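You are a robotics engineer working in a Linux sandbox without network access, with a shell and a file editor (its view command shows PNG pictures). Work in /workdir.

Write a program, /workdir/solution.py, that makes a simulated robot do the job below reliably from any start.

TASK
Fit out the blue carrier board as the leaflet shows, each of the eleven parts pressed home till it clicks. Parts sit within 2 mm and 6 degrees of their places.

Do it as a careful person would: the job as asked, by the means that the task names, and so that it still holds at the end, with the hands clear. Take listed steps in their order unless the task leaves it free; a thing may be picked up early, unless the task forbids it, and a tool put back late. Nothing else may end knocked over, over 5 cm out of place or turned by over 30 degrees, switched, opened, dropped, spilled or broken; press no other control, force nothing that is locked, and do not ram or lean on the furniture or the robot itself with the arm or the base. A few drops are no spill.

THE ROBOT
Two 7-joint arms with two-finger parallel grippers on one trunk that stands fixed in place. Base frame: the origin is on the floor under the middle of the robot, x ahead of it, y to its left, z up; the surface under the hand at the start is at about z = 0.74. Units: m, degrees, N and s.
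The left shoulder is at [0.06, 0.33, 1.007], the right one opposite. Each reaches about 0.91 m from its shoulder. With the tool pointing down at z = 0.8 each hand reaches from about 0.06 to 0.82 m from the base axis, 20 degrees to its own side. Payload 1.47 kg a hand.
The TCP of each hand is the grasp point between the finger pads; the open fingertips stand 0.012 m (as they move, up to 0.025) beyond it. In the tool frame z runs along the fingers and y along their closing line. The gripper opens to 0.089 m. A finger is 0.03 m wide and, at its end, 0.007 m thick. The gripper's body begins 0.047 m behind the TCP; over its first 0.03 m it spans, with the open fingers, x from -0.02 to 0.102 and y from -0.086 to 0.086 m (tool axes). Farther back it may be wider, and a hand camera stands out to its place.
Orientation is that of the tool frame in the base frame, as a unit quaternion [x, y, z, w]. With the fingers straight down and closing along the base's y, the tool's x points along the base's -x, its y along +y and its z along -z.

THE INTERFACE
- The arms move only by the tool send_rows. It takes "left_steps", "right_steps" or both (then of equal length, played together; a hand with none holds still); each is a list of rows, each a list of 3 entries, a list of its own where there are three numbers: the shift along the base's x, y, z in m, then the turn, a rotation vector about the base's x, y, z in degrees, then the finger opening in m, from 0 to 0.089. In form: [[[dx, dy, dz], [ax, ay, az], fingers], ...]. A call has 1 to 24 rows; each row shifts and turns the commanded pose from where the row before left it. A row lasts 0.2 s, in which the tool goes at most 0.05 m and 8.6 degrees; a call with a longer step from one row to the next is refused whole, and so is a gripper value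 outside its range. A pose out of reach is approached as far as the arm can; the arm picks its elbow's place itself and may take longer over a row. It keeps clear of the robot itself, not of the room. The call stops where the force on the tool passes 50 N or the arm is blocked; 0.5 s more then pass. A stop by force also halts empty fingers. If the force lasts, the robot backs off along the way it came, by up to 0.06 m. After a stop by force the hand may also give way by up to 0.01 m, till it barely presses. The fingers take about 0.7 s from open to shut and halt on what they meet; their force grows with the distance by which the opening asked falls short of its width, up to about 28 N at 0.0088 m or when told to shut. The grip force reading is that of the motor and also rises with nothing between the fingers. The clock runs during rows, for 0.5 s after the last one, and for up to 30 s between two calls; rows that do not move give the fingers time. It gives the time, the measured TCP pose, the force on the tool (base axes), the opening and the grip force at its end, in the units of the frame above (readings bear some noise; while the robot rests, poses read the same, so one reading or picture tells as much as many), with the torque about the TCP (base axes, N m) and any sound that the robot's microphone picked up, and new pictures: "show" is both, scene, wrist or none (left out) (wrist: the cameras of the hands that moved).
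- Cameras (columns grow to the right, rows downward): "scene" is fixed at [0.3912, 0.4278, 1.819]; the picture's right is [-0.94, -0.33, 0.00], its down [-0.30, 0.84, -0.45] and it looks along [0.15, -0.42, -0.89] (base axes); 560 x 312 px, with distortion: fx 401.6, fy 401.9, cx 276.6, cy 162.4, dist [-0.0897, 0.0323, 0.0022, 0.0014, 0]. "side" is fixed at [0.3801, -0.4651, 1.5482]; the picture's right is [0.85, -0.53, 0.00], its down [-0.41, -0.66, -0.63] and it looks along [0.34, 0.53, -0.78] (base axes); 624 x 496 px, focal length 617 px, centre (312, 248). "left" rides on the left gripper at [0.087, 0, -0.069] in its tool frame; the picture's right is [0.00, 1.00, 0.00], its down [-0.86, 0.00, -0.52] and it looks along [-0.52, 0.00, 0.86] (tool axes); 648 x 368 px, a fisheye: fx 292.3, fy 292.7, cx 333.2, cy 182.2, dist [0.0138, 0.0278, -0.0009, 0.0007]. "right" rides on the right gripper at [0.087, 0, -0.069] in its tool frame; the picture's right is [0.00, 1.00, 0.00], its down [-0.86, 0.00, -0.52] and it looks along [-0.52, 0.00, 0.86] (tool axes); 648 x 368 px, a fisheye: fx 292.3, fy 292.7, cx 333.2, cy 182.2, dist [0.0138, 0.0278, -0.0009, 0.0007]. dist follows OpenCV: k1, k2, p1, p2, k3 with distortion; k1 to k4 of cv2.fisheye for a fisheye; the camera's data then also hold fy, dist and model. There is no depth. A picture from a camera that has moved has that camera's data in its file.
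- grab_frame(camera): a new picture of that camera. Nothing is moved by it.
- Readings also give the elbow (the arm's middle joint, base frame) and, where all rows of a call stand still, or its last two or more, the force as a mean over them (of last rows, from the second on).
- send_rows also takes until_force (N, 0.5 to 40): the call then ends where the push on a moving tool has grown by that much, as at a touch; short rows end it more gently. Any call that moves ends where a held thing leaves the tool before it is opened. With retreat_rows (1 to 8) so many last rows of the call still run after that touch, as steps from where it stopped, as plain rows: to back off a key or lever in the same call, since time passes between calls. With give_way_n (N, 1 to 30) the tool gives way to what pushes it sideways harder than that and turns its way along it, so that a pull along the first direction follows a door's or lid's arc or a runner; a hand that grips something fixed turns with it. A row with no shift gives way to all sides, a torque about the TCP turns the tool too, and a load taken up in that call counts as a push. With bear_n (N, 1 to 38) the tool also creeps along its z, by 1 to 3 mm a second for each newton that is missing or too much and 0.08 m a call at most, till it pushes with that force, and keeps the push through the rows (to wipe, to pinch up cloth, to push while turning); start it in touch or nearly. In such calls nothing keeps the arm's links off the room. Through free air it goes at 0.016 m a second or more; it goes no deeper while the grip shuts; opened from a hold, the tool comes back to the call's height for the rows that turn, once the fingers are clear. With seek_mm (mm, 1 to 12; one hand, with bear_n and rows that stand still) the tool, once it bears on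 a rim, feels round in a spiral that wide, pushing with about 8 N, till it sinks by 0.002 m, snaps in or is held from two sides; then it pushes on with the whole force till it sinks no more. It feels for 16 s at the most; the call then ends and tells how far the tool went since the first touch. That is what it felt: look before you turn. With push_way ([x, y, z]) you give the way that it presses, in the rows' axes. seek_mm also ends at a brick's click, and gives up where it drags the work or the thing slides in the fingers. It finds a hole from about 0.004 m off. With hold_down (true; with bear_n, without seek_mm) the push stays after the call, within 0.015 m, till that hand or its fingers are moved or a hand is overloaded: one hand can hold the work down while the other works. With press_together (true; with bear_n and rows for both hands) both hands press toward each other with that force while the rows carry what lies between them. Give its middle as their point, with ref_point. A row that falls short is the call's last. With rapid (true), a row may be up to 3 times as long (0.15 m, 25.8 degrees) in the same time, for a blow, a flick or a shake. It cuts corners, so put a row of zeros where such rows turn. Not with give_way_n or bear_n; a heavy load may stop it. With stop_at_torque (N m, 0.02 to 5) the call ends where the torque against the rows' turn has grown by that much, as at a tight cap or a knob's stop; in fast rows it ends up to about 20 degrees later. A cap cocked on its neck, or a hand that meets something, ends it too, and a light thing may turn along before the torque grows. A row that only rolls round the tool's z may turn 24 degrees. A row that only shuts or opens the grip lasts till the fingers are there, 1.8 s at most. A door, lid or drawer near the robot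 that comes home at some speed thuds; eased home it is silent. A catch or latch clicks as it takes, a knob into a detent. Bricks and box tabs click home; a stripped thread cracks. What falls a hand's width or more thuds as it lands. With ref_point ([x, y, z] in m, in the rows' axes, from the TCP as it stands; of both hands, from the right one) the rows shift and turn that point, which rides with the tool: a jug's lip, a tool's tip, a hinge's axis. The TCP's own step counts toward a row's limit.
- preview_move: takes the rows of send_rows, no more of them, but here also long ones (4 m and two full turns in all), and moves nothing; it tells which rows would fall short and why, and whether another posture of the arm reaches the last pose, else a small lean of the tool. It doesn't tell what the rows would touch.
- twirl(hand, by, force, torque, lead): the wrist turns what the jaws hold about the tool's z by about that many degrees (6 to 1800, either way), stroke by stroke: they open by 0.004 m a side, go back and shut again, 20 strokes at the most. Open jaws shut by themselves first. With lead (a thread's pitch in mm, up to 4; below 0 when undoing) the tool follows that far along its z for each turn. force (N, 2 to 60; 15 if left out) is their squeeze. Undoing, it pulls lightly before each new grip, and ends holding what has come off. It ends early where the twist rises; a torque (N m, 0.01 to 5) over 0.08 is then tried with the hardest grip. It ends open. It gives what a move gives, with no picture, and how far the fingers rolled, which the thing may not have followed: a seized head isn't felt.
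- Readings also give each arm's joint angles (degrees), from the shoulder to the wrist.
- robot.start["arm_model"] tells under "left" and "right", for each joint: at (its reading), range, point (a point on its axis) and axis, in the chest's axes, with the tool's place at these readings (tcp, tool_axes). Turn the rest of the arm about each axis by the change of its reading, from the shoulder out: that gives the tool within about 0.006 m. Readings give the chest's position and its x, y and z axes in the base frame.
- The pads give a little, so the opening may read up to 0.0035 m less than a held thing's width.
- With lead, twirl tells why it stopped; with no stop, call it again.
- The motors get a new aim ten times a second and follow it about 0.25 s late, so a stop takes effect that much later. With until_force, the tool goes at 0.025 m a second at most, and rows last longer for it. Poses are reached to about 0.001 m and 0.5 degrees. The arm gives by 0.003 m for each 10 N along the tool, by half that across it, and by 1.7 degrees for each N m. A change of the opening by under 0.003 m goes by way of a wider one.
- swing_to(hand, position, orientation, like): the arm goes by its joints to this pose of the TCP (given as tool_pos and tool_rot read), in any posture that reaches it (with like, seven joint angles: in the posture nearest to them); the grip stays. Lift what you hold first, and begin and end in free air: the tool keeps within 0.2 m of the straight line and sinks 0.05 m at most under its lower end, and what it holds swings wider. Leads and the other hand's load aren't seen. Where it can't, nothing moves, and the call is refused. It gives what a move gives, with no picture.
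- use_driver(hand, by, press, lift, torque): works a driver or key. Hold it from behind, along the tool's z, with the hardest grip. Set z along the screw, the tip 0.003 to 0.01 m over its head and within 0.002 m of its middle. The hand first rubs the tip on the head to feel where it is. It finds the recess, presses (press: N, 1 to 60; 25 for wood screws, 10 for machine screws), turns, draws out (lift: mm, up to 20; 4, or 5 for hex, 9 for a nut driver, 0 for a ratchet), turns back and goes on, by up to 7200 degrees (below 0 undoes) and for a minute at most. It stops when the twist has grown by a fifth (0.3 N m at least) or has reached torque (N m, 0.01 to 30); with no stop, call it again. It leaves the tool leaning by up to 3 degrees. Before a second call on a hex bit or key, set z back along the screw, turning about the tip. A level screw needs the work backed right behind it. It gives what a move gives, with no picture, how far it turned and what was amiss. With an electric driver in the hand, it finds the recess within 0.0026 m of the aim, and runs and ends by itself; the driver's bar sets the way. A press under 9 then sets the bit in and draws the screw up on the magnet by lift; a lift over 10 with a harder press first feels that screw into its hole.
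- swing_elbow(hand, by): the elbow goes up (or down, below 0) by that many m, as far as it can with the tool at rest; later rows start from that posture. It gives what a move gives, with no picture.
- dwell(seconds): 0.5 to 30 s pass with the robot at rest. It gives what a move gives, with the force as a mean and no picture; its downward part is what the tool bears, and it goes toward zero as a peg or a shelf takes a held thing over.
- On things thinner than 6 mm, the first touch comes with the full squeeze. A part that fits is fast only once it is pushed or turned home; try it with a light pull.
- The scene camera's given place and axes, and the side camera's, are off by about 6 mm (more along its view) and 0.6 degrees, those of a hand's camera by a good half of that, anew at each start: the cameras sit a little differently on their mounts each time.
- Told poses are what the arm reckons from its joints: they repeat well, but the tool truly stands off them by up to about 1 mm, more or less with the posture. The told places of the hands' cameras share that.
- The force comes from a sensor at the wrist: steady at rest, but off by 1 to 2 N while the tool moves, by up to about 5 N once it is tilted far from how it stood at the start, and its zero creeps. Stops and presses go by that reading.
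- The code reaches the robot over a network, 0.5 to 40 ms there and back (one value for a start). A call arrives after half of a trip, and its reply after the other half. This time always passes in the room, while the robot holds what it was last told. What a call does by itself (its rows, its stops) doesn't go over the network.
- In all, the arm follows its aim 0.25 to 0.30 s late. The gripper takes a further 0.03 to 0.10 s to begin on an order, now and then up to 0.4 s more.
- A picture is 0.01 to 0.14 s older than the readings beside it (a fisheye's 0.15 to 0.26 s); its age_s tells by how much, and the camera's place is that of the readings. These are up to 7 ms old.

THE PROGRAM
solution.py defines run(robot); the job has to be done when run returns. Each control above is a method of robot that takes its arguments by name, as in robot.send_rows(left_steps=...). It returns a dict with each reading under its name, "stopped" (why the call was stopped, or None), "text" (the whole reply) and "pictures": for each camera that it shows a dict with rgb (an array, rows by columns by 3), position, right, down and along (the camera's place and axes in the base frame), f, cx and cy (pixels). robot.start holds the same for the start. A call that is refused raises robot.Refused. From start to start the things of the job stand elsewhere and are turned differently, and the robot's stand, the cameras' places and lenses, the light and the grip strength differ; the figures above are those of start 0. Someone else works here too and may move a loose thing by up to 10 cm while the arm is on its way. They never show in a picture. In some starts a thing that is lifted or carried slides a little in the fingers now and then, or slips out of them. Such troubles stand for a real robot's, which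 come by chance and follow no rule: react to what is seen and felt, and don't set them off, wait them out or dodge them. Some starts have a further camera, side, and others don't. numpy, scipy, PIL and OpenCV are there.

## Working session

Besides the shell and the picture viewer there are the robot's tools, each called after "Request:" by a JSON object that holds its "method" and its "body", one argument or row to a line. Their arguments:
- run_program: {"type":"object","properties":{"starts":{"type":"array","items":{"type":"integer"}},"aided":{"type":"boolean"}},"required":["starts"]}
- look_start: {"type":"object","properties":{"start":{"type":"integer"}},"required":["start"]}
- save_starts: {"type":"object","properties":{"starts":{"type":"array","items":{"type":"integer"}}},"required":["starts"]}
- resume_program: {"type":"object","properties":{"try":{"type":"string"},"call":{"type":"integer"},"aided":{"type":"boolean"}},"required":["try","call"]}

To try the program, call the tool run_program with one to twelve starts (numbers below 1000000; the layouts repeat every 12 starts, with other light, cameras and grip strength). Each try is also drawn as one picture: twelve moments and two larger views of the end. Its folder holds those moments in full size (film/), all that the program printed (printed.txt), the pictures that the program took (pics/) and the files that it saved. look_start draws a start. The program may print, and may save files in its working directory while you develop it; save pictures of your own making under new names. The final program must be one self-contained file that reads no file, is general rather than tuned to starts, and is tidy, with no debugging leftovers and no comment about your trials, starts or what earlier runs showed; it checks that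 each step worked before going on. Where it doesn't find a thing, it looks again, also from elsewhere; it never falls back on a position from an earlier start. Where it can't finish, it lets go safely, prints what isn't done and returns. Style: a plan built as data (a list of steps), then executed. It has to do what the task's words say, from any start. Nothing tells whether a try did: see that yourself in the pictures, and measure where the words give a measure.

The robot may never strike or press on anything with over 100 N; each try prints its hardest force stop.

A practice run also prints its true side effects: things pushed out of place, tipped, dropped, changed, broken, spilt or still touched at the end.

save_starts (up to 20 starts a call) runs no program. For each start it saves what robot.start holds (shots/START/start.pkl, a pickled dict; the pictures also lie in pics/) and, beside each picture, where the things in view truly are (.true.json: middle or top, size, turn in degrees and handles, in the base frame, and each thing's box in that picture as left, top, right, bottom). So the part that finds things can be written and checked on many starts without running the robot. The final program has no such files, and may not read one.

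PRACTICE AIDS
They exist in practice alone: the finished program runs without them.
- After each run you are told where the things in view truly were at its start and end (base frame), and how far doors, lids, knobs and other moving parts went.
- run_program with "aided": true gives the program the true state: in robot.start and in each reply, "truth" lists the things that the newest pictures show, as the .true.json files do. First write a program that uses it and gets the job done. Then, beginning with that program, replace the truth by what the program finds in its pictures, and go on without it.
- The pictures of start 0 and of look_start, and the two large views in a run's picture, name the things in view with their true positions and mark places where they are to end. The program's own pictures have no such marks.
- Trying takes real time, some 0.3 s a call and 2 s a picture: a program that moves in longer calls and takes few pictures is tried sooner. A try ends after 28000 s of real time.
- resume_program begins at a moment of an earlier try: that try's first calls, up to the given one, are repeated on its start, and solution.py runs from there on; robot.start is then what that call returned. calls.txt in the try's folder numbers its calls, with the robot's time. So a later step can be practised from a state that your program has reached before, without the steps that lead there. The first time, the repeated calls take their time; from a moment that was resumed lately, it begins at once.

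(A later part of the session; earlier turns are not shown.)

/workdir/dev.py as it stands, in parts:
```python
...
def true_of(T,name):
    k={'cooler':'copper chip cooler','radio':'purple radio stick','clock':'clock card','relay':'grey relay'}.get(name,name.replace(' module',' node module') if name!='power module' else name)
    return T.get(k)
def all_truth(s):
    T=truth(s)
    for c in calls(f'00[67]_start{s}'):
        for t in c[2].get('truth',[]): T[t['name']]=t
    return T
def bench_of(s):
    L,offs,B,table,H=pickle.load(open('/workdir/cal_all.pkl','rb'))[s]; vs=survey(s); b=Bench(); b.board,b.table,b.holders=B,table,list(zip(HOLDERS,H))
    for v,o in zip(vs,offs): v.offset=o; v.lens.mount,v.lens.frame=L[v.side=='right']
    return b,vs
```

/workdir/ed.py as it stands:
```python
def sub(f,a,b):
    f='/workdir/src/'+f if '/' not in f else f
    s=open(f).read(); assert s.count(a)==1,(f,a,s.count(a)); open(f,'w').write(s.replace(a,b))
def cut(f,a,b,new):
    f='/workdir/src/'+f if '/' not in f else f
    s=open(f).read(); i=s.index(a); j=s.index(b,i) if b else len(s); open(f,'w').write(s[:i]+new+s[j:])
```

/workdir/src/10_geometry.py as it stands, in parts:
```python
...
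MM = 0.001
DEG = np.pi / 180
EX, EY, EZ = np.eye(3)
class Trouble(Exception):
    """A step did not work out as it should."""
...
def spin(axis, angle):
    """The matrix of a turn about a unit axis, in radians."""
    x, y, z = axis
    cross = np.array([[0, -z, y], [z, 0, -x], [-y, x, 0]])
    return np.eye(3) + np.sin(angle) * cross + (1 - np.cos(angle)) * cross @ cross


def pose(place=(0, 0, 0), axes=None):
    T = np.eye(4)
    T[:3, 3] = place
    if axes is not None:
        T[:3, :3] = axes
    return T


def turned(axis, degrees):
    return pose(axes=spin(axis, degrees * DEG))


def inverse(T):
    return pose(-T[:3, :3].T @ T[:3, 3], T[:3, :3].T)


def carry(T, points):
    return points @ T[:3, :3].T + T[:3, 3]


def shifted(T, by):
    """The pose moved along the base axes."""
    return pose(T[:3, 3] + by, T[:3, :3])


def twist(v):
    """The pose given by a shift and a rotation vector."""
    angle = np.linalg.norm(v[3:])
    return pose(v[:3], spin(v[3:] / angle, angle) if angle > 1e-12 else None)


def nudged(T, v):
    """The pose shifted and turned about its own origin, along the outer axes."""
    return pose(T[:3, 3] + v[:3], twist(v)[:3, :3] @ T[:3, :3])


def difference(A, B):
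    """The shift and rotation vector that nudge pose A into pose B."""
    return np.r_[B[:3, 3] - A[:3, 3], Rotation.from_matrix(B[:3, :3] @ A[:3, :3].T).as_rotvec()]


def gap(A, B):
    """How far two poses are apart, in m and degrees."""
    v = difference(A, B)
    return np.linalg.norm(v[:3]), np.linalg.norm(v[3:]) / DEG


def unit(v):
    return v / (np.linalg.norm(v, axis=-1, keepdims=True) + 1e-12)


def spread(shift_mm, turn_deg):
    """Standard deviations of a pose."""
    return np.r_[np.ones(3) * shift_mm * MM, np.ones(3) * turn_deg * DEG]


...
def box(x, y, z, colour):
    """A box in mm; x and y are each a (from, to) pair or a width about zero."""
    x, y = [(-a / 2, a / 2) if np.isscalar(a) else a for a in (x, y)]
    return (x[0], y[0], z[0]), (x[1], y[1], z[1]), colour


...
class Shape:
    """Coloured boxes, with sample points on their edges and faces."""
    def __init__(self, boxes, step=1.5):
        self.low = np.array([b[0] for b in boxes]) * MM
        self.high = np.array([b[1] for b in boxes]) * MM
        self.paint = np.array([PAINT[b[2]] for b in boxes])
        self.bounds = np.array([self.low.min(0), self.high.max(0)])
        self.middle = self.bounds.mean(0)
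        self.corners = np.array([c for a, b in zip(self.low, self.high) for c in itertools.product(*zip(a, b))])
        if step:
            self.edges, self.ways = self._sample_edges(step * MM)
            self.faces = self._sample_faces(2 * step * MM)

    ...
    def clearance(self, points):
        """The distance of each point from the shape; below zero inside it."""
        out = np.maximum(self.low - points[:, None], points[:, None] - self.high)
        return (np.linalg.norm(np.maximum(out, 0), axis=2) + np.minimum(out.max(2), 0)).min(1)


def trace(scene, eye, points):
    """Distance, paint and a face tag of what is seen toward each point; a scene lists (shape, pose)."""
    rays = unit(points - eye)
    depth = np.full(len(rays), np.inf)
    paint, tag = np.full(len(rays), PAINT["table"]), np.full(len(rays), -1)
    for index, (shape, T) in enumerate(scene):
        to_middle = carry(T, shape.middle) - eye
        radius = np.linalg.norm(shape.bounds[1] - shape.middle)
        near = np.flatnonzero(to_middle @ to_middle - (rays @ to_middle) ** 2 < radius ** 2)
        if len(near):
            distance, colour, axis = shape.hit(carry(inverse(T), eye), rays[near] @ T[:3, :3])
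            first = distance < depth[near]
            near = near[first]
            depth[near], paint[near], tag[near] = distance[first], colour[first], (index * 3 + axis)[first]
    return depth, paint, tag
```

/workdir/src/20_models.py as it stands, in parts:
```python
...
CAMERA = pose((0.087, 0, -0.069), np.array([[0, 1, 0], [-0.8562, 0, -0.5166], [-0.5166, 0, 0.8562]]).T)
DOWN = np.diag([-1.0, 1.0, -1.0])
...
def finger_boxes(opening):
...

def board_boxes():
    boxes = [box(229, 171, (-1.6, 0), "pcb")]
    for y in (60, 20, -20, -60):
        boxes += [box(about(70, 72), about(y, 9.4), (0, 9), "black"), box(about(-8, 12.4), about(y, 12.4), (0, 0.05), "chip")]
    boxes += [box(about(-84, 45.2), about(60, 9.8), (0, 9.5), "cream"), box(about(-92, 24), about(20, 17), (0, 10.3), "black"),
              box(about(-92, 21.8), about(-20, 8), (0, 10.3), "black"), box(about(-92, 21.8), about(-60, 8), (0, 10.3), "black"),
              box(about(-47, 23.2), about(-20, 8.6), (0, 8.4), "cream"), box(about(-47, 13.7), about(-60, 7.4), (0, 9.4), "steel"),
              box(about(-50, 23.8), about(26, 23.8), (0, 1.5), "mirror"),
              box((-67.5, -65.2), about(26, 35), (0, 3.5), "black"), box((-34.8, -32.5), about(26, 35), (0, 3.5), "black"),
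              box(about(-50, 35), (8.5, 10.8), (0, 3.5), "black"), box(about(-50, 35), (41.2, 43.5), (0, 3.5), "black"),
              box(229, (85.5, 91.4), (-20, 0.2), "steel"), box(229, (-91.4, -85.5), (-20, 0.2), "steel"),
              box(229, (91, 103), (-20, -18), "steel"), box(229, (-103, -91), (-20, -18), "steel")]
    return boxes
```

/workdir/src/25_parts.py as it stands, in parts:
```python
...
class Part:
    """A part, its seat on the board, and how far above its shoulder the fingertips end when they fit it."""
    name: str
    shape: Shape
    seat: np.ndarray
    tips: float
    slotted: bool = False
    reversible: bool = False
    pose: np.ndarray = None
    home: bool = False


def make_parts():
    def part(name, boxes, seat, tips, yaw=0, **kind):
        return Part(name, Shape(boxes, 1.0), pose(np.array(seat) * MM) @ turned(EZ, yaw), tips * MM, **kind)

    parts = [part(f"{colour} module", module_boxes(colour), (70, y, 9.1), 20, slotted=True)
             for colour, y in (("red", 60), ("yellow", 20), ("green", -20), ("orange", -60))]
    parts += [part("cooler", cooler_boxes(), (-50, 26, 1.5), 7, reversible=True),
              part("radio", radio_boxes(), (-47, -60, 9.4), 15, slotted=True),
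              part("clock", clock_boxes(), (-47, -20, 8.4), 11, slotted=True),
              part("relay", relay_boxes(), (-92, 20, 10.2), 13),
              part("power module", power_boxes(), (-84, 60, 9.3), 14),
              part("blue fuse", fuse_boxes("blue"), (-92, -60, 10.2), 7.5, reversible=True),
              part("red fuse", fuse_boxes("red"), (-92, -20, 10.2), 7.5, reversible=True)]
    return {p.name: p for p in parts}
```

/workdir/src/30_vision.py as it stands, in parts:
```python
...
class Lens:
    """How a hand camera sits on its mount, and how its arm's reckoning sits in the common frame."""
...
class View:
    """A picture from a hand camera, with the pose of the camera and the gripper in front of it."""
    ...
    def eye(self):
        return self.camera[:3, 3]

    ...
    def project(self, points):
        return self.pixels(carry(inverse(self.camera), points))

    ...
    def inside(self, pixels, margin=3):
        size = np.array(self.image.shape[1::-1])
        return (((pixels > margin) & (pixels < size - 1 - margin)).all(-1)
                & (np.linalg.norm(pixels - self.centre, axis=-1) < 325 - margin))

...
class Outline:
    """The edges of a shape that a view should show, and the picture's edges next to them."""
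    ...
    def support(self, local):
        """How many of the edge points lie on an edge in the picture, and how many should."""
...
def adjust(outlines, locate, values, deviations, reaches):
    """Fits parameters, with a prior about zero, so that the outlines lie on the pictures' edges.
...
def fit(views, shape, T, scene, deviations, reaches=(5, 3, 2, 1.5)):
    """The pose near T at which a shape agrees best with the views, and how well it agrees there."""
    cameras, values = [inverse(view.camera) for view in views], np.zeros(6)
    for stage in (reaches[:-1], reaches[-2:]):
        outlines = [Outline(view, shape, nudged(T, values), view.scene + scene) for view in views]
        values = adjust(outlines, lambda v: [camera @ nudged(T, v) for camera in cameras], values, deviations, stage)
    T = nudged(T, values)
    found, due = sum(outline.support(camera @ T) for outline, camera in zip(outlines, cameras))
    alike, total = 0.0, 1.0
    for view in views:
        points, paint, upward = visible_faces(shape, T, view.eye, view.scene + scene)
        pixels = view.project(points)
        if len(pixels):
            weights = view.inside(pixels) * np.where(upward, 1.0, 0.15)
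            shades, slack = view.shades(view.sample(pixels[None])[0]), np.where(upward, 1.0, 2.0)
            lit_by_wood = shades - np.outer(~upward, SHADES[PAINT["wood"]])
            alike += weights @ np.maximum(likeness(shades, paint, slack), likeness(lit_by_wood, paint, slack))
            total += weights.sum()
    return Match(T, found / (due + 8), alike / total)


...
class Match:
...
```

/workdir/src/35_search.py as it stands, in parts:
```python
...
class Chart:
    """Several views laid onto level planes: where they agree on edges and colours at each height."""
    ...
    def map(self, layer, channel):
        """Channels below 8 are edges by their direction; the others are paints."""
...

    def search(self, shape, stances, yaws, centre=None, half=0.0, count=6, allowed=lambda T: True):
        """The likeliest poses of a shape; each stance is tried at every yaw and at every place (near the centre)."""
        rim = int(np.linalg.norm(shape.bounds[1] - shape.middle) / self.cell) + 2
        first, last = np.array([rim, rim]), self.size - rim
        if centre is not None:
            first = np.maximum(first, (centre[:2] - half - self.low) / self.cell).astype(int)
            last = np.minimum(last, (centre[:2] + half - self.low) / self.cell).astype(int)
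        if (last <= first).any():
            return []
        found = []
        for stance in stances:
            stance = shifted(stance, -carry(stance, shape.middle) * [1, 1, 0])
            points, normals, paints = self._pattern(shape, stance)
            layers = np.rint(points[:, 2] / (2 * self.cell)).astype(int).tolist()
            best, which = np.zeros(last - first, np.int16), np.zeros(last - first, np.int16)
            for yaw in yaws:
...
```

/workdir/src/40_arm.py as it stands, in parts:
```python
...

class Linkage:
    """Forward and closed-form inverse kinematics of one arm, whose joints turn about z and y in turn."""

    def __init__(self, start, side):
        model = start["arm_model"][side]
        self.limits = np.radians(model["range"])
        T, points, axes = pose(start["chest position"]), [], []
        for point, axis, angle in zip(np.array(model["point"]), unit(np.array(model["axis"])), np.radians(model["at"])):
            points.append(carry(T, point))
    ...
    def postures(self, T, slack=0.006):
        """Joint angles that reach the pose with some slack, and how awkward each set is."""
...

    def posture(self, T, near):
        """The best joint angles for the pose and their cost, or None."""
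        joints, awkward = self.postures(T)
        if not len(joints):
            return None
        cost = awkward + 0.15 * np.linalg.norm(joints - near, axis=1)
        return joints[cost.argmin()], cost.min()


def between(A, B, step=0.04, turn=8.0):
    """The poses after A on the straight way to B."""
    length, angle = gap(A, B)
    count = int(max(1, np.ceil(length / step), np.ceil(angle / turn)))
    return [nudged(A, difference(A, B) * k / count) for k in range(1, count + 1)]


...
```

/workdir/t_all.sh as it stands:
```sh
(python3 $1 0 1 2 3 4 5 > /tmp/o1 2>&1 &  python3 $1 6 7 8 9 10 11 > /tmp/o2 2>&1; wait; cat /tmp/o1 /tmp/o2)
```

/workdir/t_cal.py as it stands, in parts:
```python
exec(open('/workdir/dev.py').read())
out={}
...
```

```bash
cd /workdir; cp -r src src_old1; python3 - <<'E'
from ed import *
sub('30_vision.py','weights = view.inside(pixels) * np.where(upward, 1.0, 0.15)','weights = view.inside(pixels) * np.where(upward, 1.0, min(0.5, 0.5 * (upward.sum() + 3) / len(upward)))')
cut('40_arm.py','def between(',None,'''    def give(self, joints):
        """How the tool shifts and turns for each newton and newton metre on it."""
        T = self.tool(joints)
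        slopes = np.column_stack([difference(T, self.tool(joints + 1e-5 * e)) / 1e-5 for e in np.eye(7)])
        return slopes / JOINT_STIFFNESS @ slopes.T


def between(A, B, step=0.04, turn=8.0):
    """The poses after A on the straight way to B."""
    length, angle = gap(A, B)
    count = int(max(1, np.ceil(length / step), np.ceil(angle / turn)))
    return [nudged(A, difference(A, B) * k / count) for k in range(1, count + 1)]


def aimed(place, yaw=0.0, lean=0.0):
    """A tool pose pointing down, turned by yaw, with its tips leant away from the robot."""
    return pose(place, spin(-EY, lean * DEG) @ spin(EZ, yaw * DEG) @ DOWN)


class Arm:
    """One arm: what it reads and holds, and its plain moves."""

    def __init__(self, robot, side):
        self.robot, self.side, self.sign = robot, side, 1 if side == "left" else -1
        self.linkage, self.lens = Linkage(robot.start, side), Lens()
        self.bias, self.asked, self.heard = np.zeros(6), WIDE_OPEN, []
        self.part, self.held = None, None
        self.note(robot.start)

    def note(self, reply):
        self.reading = pose(reply[f"{self.side}_tool_pos"], Rotation.from_quat(reply[f"{self.side}_tool_rot"]).as_matrix())
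        self.opening = reply[f"{self.side}_grip_width"]
        self.force = np.array(reply[f"{self.side}_wrist_force"])
        self.joints = np.radians(reply[f"{self.side}_joint angles"])
        self.heard += [line for line in reply["text"].splitlines() if line.startswith("heard")]
        return reply["stopped"]

    @property
    def tool(self):
        return nudged(self.reading, self.bias)

    def send(self, rows, **options):
        """Plays rows of shift and turn; returns why they were stopped, if they were."""
        rows = [[v[:3].tolist(), (v[3:] / DEG).tolist(), float(self.asked)] for v in rows]
        for first in range(0, len(rows), 24):
            stopped = self.note(self.robot.send_rows(**{f"{self.side}_steps": rows[first:first + 24]}, **options))
            if stopped:
                return stopped
        return None

    def follow(self, path, **options):
        path = [self.tool] + path
        return self.send([difference(a, b) for a, b in zip(path, path[1:])], **options)

    def move(self, *goals, step=0.04):
        """Goes straight through each goal in turn, in free air."""
        path = [self.tool]
        for goal in goals:
            path += between(path[-1], goal, step)
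        stopped = self.follow(path[1:])
        if stopped:
            raise Trouble(f"the {self.side} arm was stopped: {stopped}")

    def feel(self, goal, slow=0.008):
        """Goes to the goal till it touches something, and over the last stretch gently; tells whether it touched."""
        length = gap(self.tool, goal)[0]
        near = nudged(goal, difference(goal, self.tool) * min(1.0, slow / length))
        path = between(self.tool, near, 0.005, 3) if length > slow else []
        return self.follow(path + between(near, goal, 0.002, 3), until_force=3.5) is not None

    def fingers(self, opening):
        self.asked = min(opening, WIDE_OPEN)
        self.send([np.zeros(6)])

    def rest(self, seconds=0.5):
        self.note(self.robot.dwell(seconds=seconds))

    def look(self):
        self.rest()
        view = View(self.robot.grab_frame(camera=self.side)["pictures"][self.side], self.opening, self.lens)
        self.bias = difference(self.reading, view.tool)
        return view

    def effort(self, T, way=EZ):
        """How awkward it is to come to a pose along a way; infinite where that cannot be done."""
        there = self.linkage.posture(T, self.joints, 0.0)
        before = there and self.linkage.posture(shifted(T, way * HOVER), there[0], 3.0)
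        return there[1] if before and np.abs(before[0] - there[0]).max() < 45 * DEG else np.inf

    def raised(self, T, height):
        """The pose lifted to a height, and drawn toward the shoulder as far as that needs."""
        T = shifted(T, EZ * max(0.0, height - T[2, 3]))
        inward = unit((self.linkage.shoulder - T[:3, 3]) * [1, 1, 0])
        for back in np.arange(0, 0.1, 0.01):
            if len(self.linkage.postures(shifted(T, inward * back))[0]):
                return shifted(T, inward * back)
        return T

    def swing(self, goal, joints):
        goal = nudged(goal, -self.bias)
        try:
            stopped = self.note(self.robot.swing_to(hand=self.side, position=goal[:3, 3].tolist(), like=(joints / DEG).tolist(),
                                                    orientation=Rotation.from_matrix(goal[:3, :3]).as_quat().tolist()))
        except self.robot.Refused as refusal:
            stopped = refusal
        if stopped:
            raise Trouble(f"the {self.side} arm could not swing: {stopped}")

    def travel(self, goal, height=TRAVEL_HEIGHT):
        """Goes up, across and down to a goal; by a swing where the arm's posture has to change much."""
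        posture = self.linkage.posture(goal, self.joints)
        if not posture:
            raise Trouble(f"the {self.side} arm cannot reach {goal[:3, 3].round(2)}")
        if np.abs(posture[0] - self.joints).max() < 50 * DEG:
            close = gap(self.tool, goal)[0] < 0.03
            self.move(*([] if close else [self.raised(self.tool, height), self.raised(goal, height)]), goal)
            if np.all(np.array(gap(self.tool, goal)) < (0.005, 2)):
                return
        heights = [self.linkage.tool(q)[2, 3] for q in np.linspace(self.joints, posture[0], 12)]
        height += min(0.06, min(heights[0], heights[-1]) - min(heights))
        if self.tool[2, 3] < height - 0.005:
            self.move(self.raised(self.tool, height))
        above = self.raised(goal, height)
        self.swing(above, (self.linkage.posture(above, posture[0], 3.0) or posture)[0])
        if gap(above, goal)[0] > 0.001:
            self.move(goal)


''')
sub('40_arm.py','''        return joints[cost.argmin()], cost.min()


''','''        return joints[cost.argmin()], cost.min()

''')
sub('40_arm.py','''    def posture(self, T, near):
        """The best joint angles for the pose and their cost, or None."""''','''    def posture(self, T, near, pull=0.15):
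        """The best joint angles for the pose, drawn toward some others, and their cost; or None."""''')
sub('40_arm.py','awkward + 0.15 * np','awkward + pull * np')
sub('40_arm.py','class Linkage:','''JOINT_STIFFNESS = np.array([1500, 1500, 1000, 1000, 1000, 800, 800])
WIDE_OPEN, HOVER, TRAVEL_HEIGHT = 0.089, 0.055, 0.9


class Linkage:''')
E
cat > src/50_bench.py <<'E'
# ---------------------------------------------------------------- calibration

def fit_mount(views):
    """Fits a camera's mount to the edges of its own fingers."""
    fingers, lens = Shape(finger_boxes(views[0].opening), 2), views[0].lens
    outlines, tries = [Outline(view, fingers, view.tool, []) for view in views], []

    def locate(v):
        return [inverse(CAMERA @ twist(v))] * len(views)

    for shift in itertools.product((-5, 0, 5), (-5, 0, 5), (-13, -6.5, 0, 6.5, 13)):
        mount = adjust(outlines, locate, np.r_[shift, 0, 0, 0] * MM, spread((3.5, 3.5, 6), 0.3), (8, 6, 4, 3, 2))
        tries.append((sum(outline.support(locate(mount)[0])[0] for outline in outlines), mount))
    lens.mount = max(tries, key=lambda entry: entry[0])[1]


def calibrate(views, board):
    """Fits one camera's mount and the board's pose together; gives that pose and how well it agrees."""
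    fingers, lens = Shape(finger_boxes(views[0].opening), 2), views[0].lens
    deviations = np.r_[spread((3.5, 3.5, 6), 0.5), spread((8, 8, 3), (0.15, 0.15, 3)), np.tile(spread(0.2, 0.06), len(views))]
    values = np.r_[lens.mount, np.zeros(len(deviations) - 6)]

    def locate(v):
        on_board = [inverse(nudged(view.told, v[12 + 6 * k:18 + 6 * k]) @ twist(v[:6])) @ nudged(board, v[6:12])
                    for k, view in enumerate(views)]
        return on_board + [inverse(CAMERA @ twist(v[:6]))] * len(views)

    for reaches in ((8, 6, 4), (4, 3, 2), (2, 1.5)):
        outlines = [Outline(view, BOARD, nudged(board, values[6:12]), view.scene) for view in views]
        outlines += [Outline(view, fingers, view.tool, []) for view in views]
        values = adjust(outlines, locate, values, deviations, reaches)
        lens.mount = values[:6]
    for view, offset in zip(views, values[12:].reshape(-1, 6)):
        view.offset = offset
    found, due = sum(outline.support(local) for outline, local in zip(outlines[:len(views)], locate(values)))
    return nudged(board, values[6:12]), found / due


# ---------------------------------------------------------------- what is known of the bench

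SIDES_UP = [turned(EX, 90), turned(EX, -90), pose(), turned(EX, 180), turned(EY, 90), turned(EY, -90)]
LOOSE, STANDING = spread((2, 2, 1), (4, 4, 5)), spread((1.5, 1.5, 0.2), (1, 1, 2))
NO_MATCH = Match(None, 0.0, 0.0)


def levelled(T):
    return pose(T[:3, 3], spin(EZ, np.arctan2(T[1, 0], T[0, 0])))


def resting(shape, T, floor):
    """The pose raised or lowered till the shape touches a level floor."""
    return shifted(T, EZ * (floor - carry(T, shape.corners)[:, 2].min()))


def best_of(matches):
    return max(matches, key=lambda match: match.merit, default=NO_MATCH)


class Bench:
    """The board, the holders, the tall things nearby and the parts, as far as they have been seen."""

    def __init__(self):
        self.parts = make_parts()
        self.table, self.board, self.holders, self.tall = TABLE_HEIGHT, None, {}, []

    def scene(self, but=None):
        return ([(BOARD, self.board)] + list(self.holders.items()) + self.tall
                + [(p.shape, p.pose) for p in self.parts.values() if p.pose is not None and p is not but])

    def seat(self, part):
        return self.board @ part.seat

    def find_board(self, views):
        chart = Chart(views, [], (0.58, 0), 0.4, 3 * MM)
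        guesses = chart.search(BOARD, [pose(EZ * (self.table + BOARD_HEIGHT))], range(0, 360, 3), count=3)
        best = best_of(fit(views, BOARD, T @ turned(EZ, turn), [], spread((8, 8, 4), (0.5, 0.5, 3)), (10, 7, 5, 3, 2))
                       for T in guesses for turn in (0, 180))
        self.board = levelled(best.pose) if best.merit > 0.17 else None
        return self.board is not None

    def register(self, groups):
        """Calibrates each hand's views and brings both arms into one frame, with the board level in it."""
        boards = []
        for views in groups:
            views[0].lens.frame = pose()
            board, agreement = calibrate(views, self.board)
            if agreement < 0.4:
                raise Trouble("the board's edges do not agree between the views")
            boards.append(board)
        self.board = levelled(nudged(boards[0], difference(*boards) / 2))
        self.table = self.board[2, 3] - BOARD_HEIGHT
        for views, board in zip(groups, boards):
            views[0].lens.frame = self.board @ inverse(board)

    def find_thing(self, shape, stance, yaws, views, chart, others):
        """The best match for something that stands on the table, clear of the others."""
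        guesses = chart.search(shape, [shifted(stance, EZ * self.table)], yaws, count=5,
                               allowed=lambda T: not self.clashes(shape, T, others))
        return best_of(fit(self.best_views(views, shape, T, others), shape, T, others, spread((8, 8, 0.3), (0.1, 0.1, 3)), (10, 7, 5, 3, 2))
                       for T in guesses)

    def find_holders(self, views, chart):
        """Places the holders that the views show; what stands in one moves along with it."""
        for shape in HOLDERS:
            others = [(BOARD, self.board)] + [thing for thing in self.holders.items() if thing[0] is not shape]
            match = self.find_thing(shape, pose(), range(0, 180, 2), views, chart, others)
            if match.merit > 0.3:
                self.holders[shape] = match.pose

    def find_tall_things(self, views, chart):
        self.tall = []
        for shape, stance, yaws in ((LEAFLET, pose(EZ * 5 * MM) @ turned(EY, 30), range(-20, 21)), (CASE, pose(), range(0, 180, 3))):
            match = self.find_thing(shape, stance, yaws, views, chart, self.scene())
            self.log = match
            if match.merit > 0.2:
                self.tall.append((shape, match.pose))

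    def clashes(self, shape, T, others):
        """Whether the body of a shape would lie inside the table or another thing."""
        points = carry(T, shape.faces[shape.faces[:, 2] >= 0][::3])
        points += 0.15 * (points.mean(0) - points)
        return (points[:, 2].min() < self.table - 0.003
                or any((other.clearance(carry(inverse(at), points)) < -0.0005).mean() > 0.1
                       for other, at in [(UNDER_BOARD, self.board)] + others if within_reach(other, at, points[0], shape.radius * 2)))

    @staticmethod
    def best_views(views, shape, T, others, count=4):
        """The views that show most of a shape."""
        points = carry(T, shape.faces[::max(1, len(shape.faces) // 25)])
        worth = []
        for view in views:
            distance = np.linalg.norm(points - view.eye, axis=1)
            clear = trace(view.scene + others, view.eye, points)[0] > distance - 0.003
            worth.append((clear * view.inside(view.project(points)) * np.abs(view.eye[2] - points[:, 2]) / distance ** 3).sum())
        return [views[k] for k in np.argsort(worth)[::-1][:count] if worth[k] > 0.2 * max(worth)]

    def in_holder(self, T):
        return T[2, 2] > 0.99 and abs(T[2, 3] - self.table - HOLDER_HEIGHT) < 0.002

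    def refine(self, part, views, T, deviations=None):
        others = self.scene(part)
        views = self.best_views(views, part.shape, T, others)
        if deviations is None:
            deviations = STANDING if self.in_holder(T) else LOOSE
        match = fit(views, part.shape, T, others, deviations, (4, 3, 2, 1.5))
        return NO_MATCH if self.clashes(part.shape, match.pose, others) else match

    def polish(self, part, views, match, deviations=None):
        """The best of a match and its look-alikes: the part turned over, turned round, or shifted by one of its ribs."""
        middle = pose(part.shape.middle)
        axes = (EZ,) if abs(match.pose[2, 2]) > 0.7 else (EZ, EY, EX)
        alikes = [middle @ turned(axis, 180) @ inverse(middle) for axis in axes] + [pose(EX * x * MM) for x in (-6.3, -3.6, 3.6, 6.3)]
        for _ in range(4):
            rival = best_of(self.refine(part, views, match.pose @ T, deviations) for T in alikes)
            if rival.merit < match.merit + 0.005:
                break
            match = rival
        return match

    def guesses(self, part, chart):
        """Batches of poses that a part may have, likeliest first, each with the merit that settles the matter."""
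        def allowed(T):
            return not self.clashes(part.shape, T, self.scene(part))

        def on_chart(stances):
            return chart.search(part.shape, [resting(part.shape, T, self.table) for T in stances], range(0, 360, 6), count=8, allowed=allowed)

        if part.slotted:
            slots = [T @ pose((x * MM, y * MM, HOLDER_HEIGHT)) for shape, T in self.holders.items() for x in HOLDERS[shape] for y in (-21, 21)]
            yield [T @ turned(EZ, yaw) for T in slots for yaw in (0, 180) if allowed(T)], 0.17
        usual = [SIDES_UP[k] for k in part.stances]
        yield on_chart(usual), 0.27
        yield on_chart([turned(axis, angle) @ T for T in usual for axis in (EX, EY) for angle in (-25, 25)]), 0.27
        yield on_chart([T for k, T in enumerate(SIDES_UP) if k not in part.stances]), 0.27

    def find(self, part, views, chart):
        """The best match for a part in a holder or on the chart."""
        best = NO_MATCH
        for guesses, enough in self.guesses(part, chart):
            matches = sorted((self.refine(part, views, T) for T in guesses), key=lambda match: -match.merit)
            best = best_of([best] + [self.polish(part, views, match) for match in matches[:2]
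                                     if match.merit > max(0.08, 0.8 * matches[0].merit)])
            if best.merit > enough:
                break
        return best


E
python3 - <<'E'
from ed import *
open('src/20_models.py','a').write('''TABLE_HEIGHT, BOARD_HEIGHT, HOLDER_HEIGHT = 0.74, 0.02, 0.014
BOARD = Shape(board_boxes(), 3)
UNDER_BOARD = Shape([box(210, 171, (-25, 0), "unknown")], 0)
HOLDERS = {Shape([box(length, 72, (0, HOLDER_HEIGHT / MM), "wood")], 3): slots
           for length, slots in ((275, (-92, -2.5, 2.5, 92)), (140, (-40, 40)))}
LEAFLET = Shape([box((0, 3), 420, (0, 14), "white"), box((0, 3), (-210, -203), (14, 90), "white"), box((0, 3), (203, 210), (14, 90), "white"),
                 box((0, 3), 406, (14, 90), "unknown"), box((0, 3), 420, (90, 300), "unknown")], 5)
CASE = Shape([box(93, 34, (0, 82), "cream")], 3)


''')
sub('20_models.py','def board_boxes','# ---------------------------------------------------------------- the bench\n\ndef board_boxes')
sub('10_geometry.py','''        self.middle = self.bounds.mean(0)
''','''        self.middle = self.bounds.mean(0)
        self.radius = np.linalg.norm(self.bounds[1] - self.middle)
''')
sub('10_geometry.py','''        radius = np.linalg.norm(shape.bounds[1] - shape.middle)
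        near = np.flatnonzero(to_middle @ to_middle - (rays @ to_middle) ** 2 < radius ** 2)''','''        near = np.flatnonzero(to_middle @ to_middle - (rays @ to_middle) ** 2 < shape.radius ** 2)''')
sub('10_geometry.py','def trace(','''def within_reach(shape, T, point, reach):
    return np.linalg.norm(carry(T, shape.middle) - point) < shape.radius + reach


def trace(''')
sub('35_search.py','int(np.linalg.norm(shape.bounds[1] - shape.middle) / self.cell) + 2','int(shape.radius / self.cell) + 2')
sub('35_search.py','''        first, last = np.array([rim, rim]), self.size - rim
        if centre is not None:
            first = np.maximum(first, (centre[:2] - half - self.low) / self.cell).astype(int)
            last = np.minimum(last, (centre[:2] + half - self.low) / self.cell).astype(int)
''','''        first, last = np.array([rim, rim]), self.size - rim
''')
sub('35_search.py','centre=None, half=0.0, ','')
sub('35_search.py',' (near the centre)','')
sub('30_vision.py','''    found, due = sum(outline.support(camera @ T) for outline, camera in zip(outlines, cameras))''','''    found, due = sum((outline.support(camera @ T) for outline, camera in zip(outlines, cameras)), np.zeros(2))''')
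sub('25_parts.py','''    reversible: bool = False
''','''    reversible: bool = False
    stances: tuple = (0, 1)
''')
sub('25_parts.py','7, reversible=True)','7, reversible=True, stances=(2,))')
sub('25_parts.py','def part(name, boxes, seat, tips, yaw=0, **kind):','def part(name, boxes, seat, tips, **kind):')
sub('25_parts.py',' @ turned(EZ, yaw), tips',', tips')
E
sed -i 's/list(zip(HOLDERS,H))/dict(zip(HOLDERS,H))/' dev.py
cat > t_find.py <<'E'
exec(open('/workdir/dev.py').read())
for s in map(int,sys.argv[1:]):
    b,vs=bench_of(s); T=all_truth(s); t=time.time()
    ch=Chart(vs,b.scene()[:1],b.board[:3,3],0.56,2.5*MM); b.find_holders(vs,ch); b.find_tall_things(vs,ch)
    line=f'{s}: {round(time.time()-t)}s {[np.round((p[:2,3]-b.board[:2,3])*1e3).tolist() for _,p in b.tall]} {b.log.merit:.2f}'
    ch=Chart(vs,b.scene(),(0.57,b.board[1,3]),np.array([0.32,0.34]),1.25*MM)
    for p in b.parts.values():
        m=b.find(p,vs,ch); p.pose=m.pose; c=np.array(true_of(T,p.name)['centre'])
        err=np.linalg.norm(carry(m.pose,p.shape.middle)-c)*1e3 if m.merit else 999
        line+=f' | {p.name[:3]}{p.name[-1]} {"!!" if err>2.7 or p.slotted and m.pose[0,0]<0 and p.name!="radio" else ""}{err:.1f} {m.merit:.2f}'
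    print(line,round(time.time()-t,1))
    pickle.dump(({k:p.pose for k,p in b.parts.items()},[(sh is LEAFLET,p) for sh,p in b.tall]),open(f'ref/found{s}.pkl','wb'))
E
time bash t_all.sh t_find.py
```

```text
0: 5s [[218.0, -3.0], [172.0, 249.0]] 0.39 | rede 1.1 0.53 | yele 0.7 0.48 | gree 0.9 0.51 | orae 0.8 0.52 | coor 1.3 0.48 | rado 2.0 0.33 | clok 0.5 0.30 | rely 1.6 0.47 | powe 2.2 0.41 | blue 1.5 0.51 | rede 1.2 0.55 37.1
1: 5s [[217.0, -43.0]] 0.07 | rede 0.9 0.56 | yele 1.1 0.43 | gree 0.6 0.54 | orae 0.6 0.51 | coor 1.1 0.39 | rado 1.0 0.25 | clok 2.0 0.35 | rely 1.5 0.32 | powe 0.8 0.32 | blue 1.2 0.48 | rede 1.3 0.37 42.4
2: 5s [[207.0, -0.0], [172.0, 249.0]] 0.31 | rede 0.9 0.54 | yele 0.6 0.43 | gree 0.6 0.43 | orae 0.9 0.49 | coor 1.9 0.44 | rado 1.5 0.38 | clok 0.9 0.27 | rely 1.3 0.34 | powe 0.5 0.33 | blue 0.9 0.46 | rede 1.0 0.52 41.7
3: 5s [[207.0, -0.0], [172.0, 249.0]] 0.33 | rede 0.5 0.54 | yele 0.8 0.37 | gree 0.5 0.47 | orae 1.0 0.47 | coor !!3.0 0.49 | rado 1.4 0.36 | clok 1.1 0.31 | rely 2.0 0.42 | powe 2.2 0.47 | blue 1.9 0.55 | rede 1.7 0.50 38.6
4: 5s [[206.0, -16.0], [172.0, 249.0]] 0.27 | rede 0.6 0.44 | yele 0.7 0.28 | gree 0.4 0.40 | orae 0.9 0.41 | coor !!3.0 0.28 | rado 1.7 0.38 | clok 0.7 0.31 | rely 2.1 0.36 | powe 2.2 0.40 | blue 1.4 0.49 | rede 1.9 0.50 44.3
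5: 6s [[201.0, -14.0], [173.0, 251.0]] 0.26 | rede 1.0 0.51 | yele 0.9 0.43 | gree 1.0 0.48 | orae 1.0 0.49 | coor 1.2 0.43 | rado 1.2 0.33 | clok 1.1 0.28 | rely 1.7 0.37 | powe 1.1 0.35 | blue 2.3 0.52 | rede 1.3 0.36 50.2
6: 6s [[207.0, -12.0], [172.0, 249.0]] 0.27 | rede 0.7 0.55 | yele 1.1 0.38 | gree 0.7 0.42 | orae 1.2 0.49 | coor 1.8 0.54 | rado 1.1 0.35 | clok 0.8 0.22 | rely 2.6 0.42 | powe 2.1 0.43 | blue 1.3 0.50 | rede 1.2 0.41 39.2
7: 5s [[217.0, -15.0], [172.0, 249.0]] 0.30 | rede 0.8 0.53 | yele 0.7 0.42 | gree 0.9 0.43 | orae 0.8 0.48 | coor 1.1 0.44 | rado 1.3 0.31 | clok 0.7 0.25 | rely 1.5 0.37 | powe 2.0 0.36 | blue 1.4 0.47 | rede 1.6 0.52 38.3
8: 5s [[192.0, -18.0], [171.0, 249.0]] 0.34 | rede 1.7 0.57 | yele 1.4 0.43 | gree 1.7 0.49 | orae 1.4 0.49 | coor 1.2 0.40 | rado 1.7 0.28 | clok 1.3 0.26 | rely 1.4 0.41 | powe 1.6 0.43 | blue 1.8 0.37 | rede 1.8 0.31 38.5
9: 4s [[207.0, -0.0], [172.0, 249.0]] 0.32 | rede 0.7 0.51 | yele 0.6 0.46 | gree 0.6 0.44 | orae 0.9 0.54 | coor 1.3 0.42 | rado 1.3 0.33 | clok 0.5 0.27 | rely 2.6 0.31 | powe 1.8 0.37 | blue 1.6 0.57 | rede 1.7 0.55 38.8
10: 5s [[201.0, -18.0], [172.0, 249.0]] 0.34 | rede 1.1 0.51 | yele 0.8 0.46 | gree 0.9 0.48 | orae 1.1 0.48 | coor 1.5 0.38 | rado 1.5 0.32 | clok 1.5 0.26 | rely 2.4 0.31 | powe 2.5 0.43 | blue 2.3 0.47 | rede 1.5 0.48 45.8
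11: 5s [[216.0, -12.0], [172.0, 249.0]] 0.34 | rede 1.7 0.58 | yele 1.5 0.57 | gree 1.6 0.50 | orae 1.6 0.52 | coor 1.6 0.45 | rado 2.0 0.41 | clok 1.4 0.31 | rely 2.6 0.45 | powe 0.4 0.38 | blue 2.1 0.58 | rede 1.6 0.46 48.9
real	4m16.049s
user	8m19.200s
sys	0m1.848s
```

```bash
cd /workdir && ls && wc -l src/*.py
```

```text
__pycache__
ba0.pkl
ba0.py
build.sh
cal8.pkl
cal8b.pkl
cal_all.pkl
crops.py
d8.py
dev.py
dev_tail.py
ed.py
exp1.py
exp2.py
exp_common.py
exp_survey.py
fit1.py
g0.py
k8.py
lib0.py
p8.pkl
pics
ref
runs
s0.py
shots
solution.py
src
src_old1
start0
t_all.sh
t_cal.py
t_dim.py
t_find.py
t_pal.py
t_ref.py
t_sheet.py
v
  187 src/10_geometry.py
   52 src/20_models.py
   68 src/25_parts.py
  236 src/30_vision.py
   89 src/35_search.py
  203 src/40_arm.py
  187 src/50_bench.py
 1022 total
```

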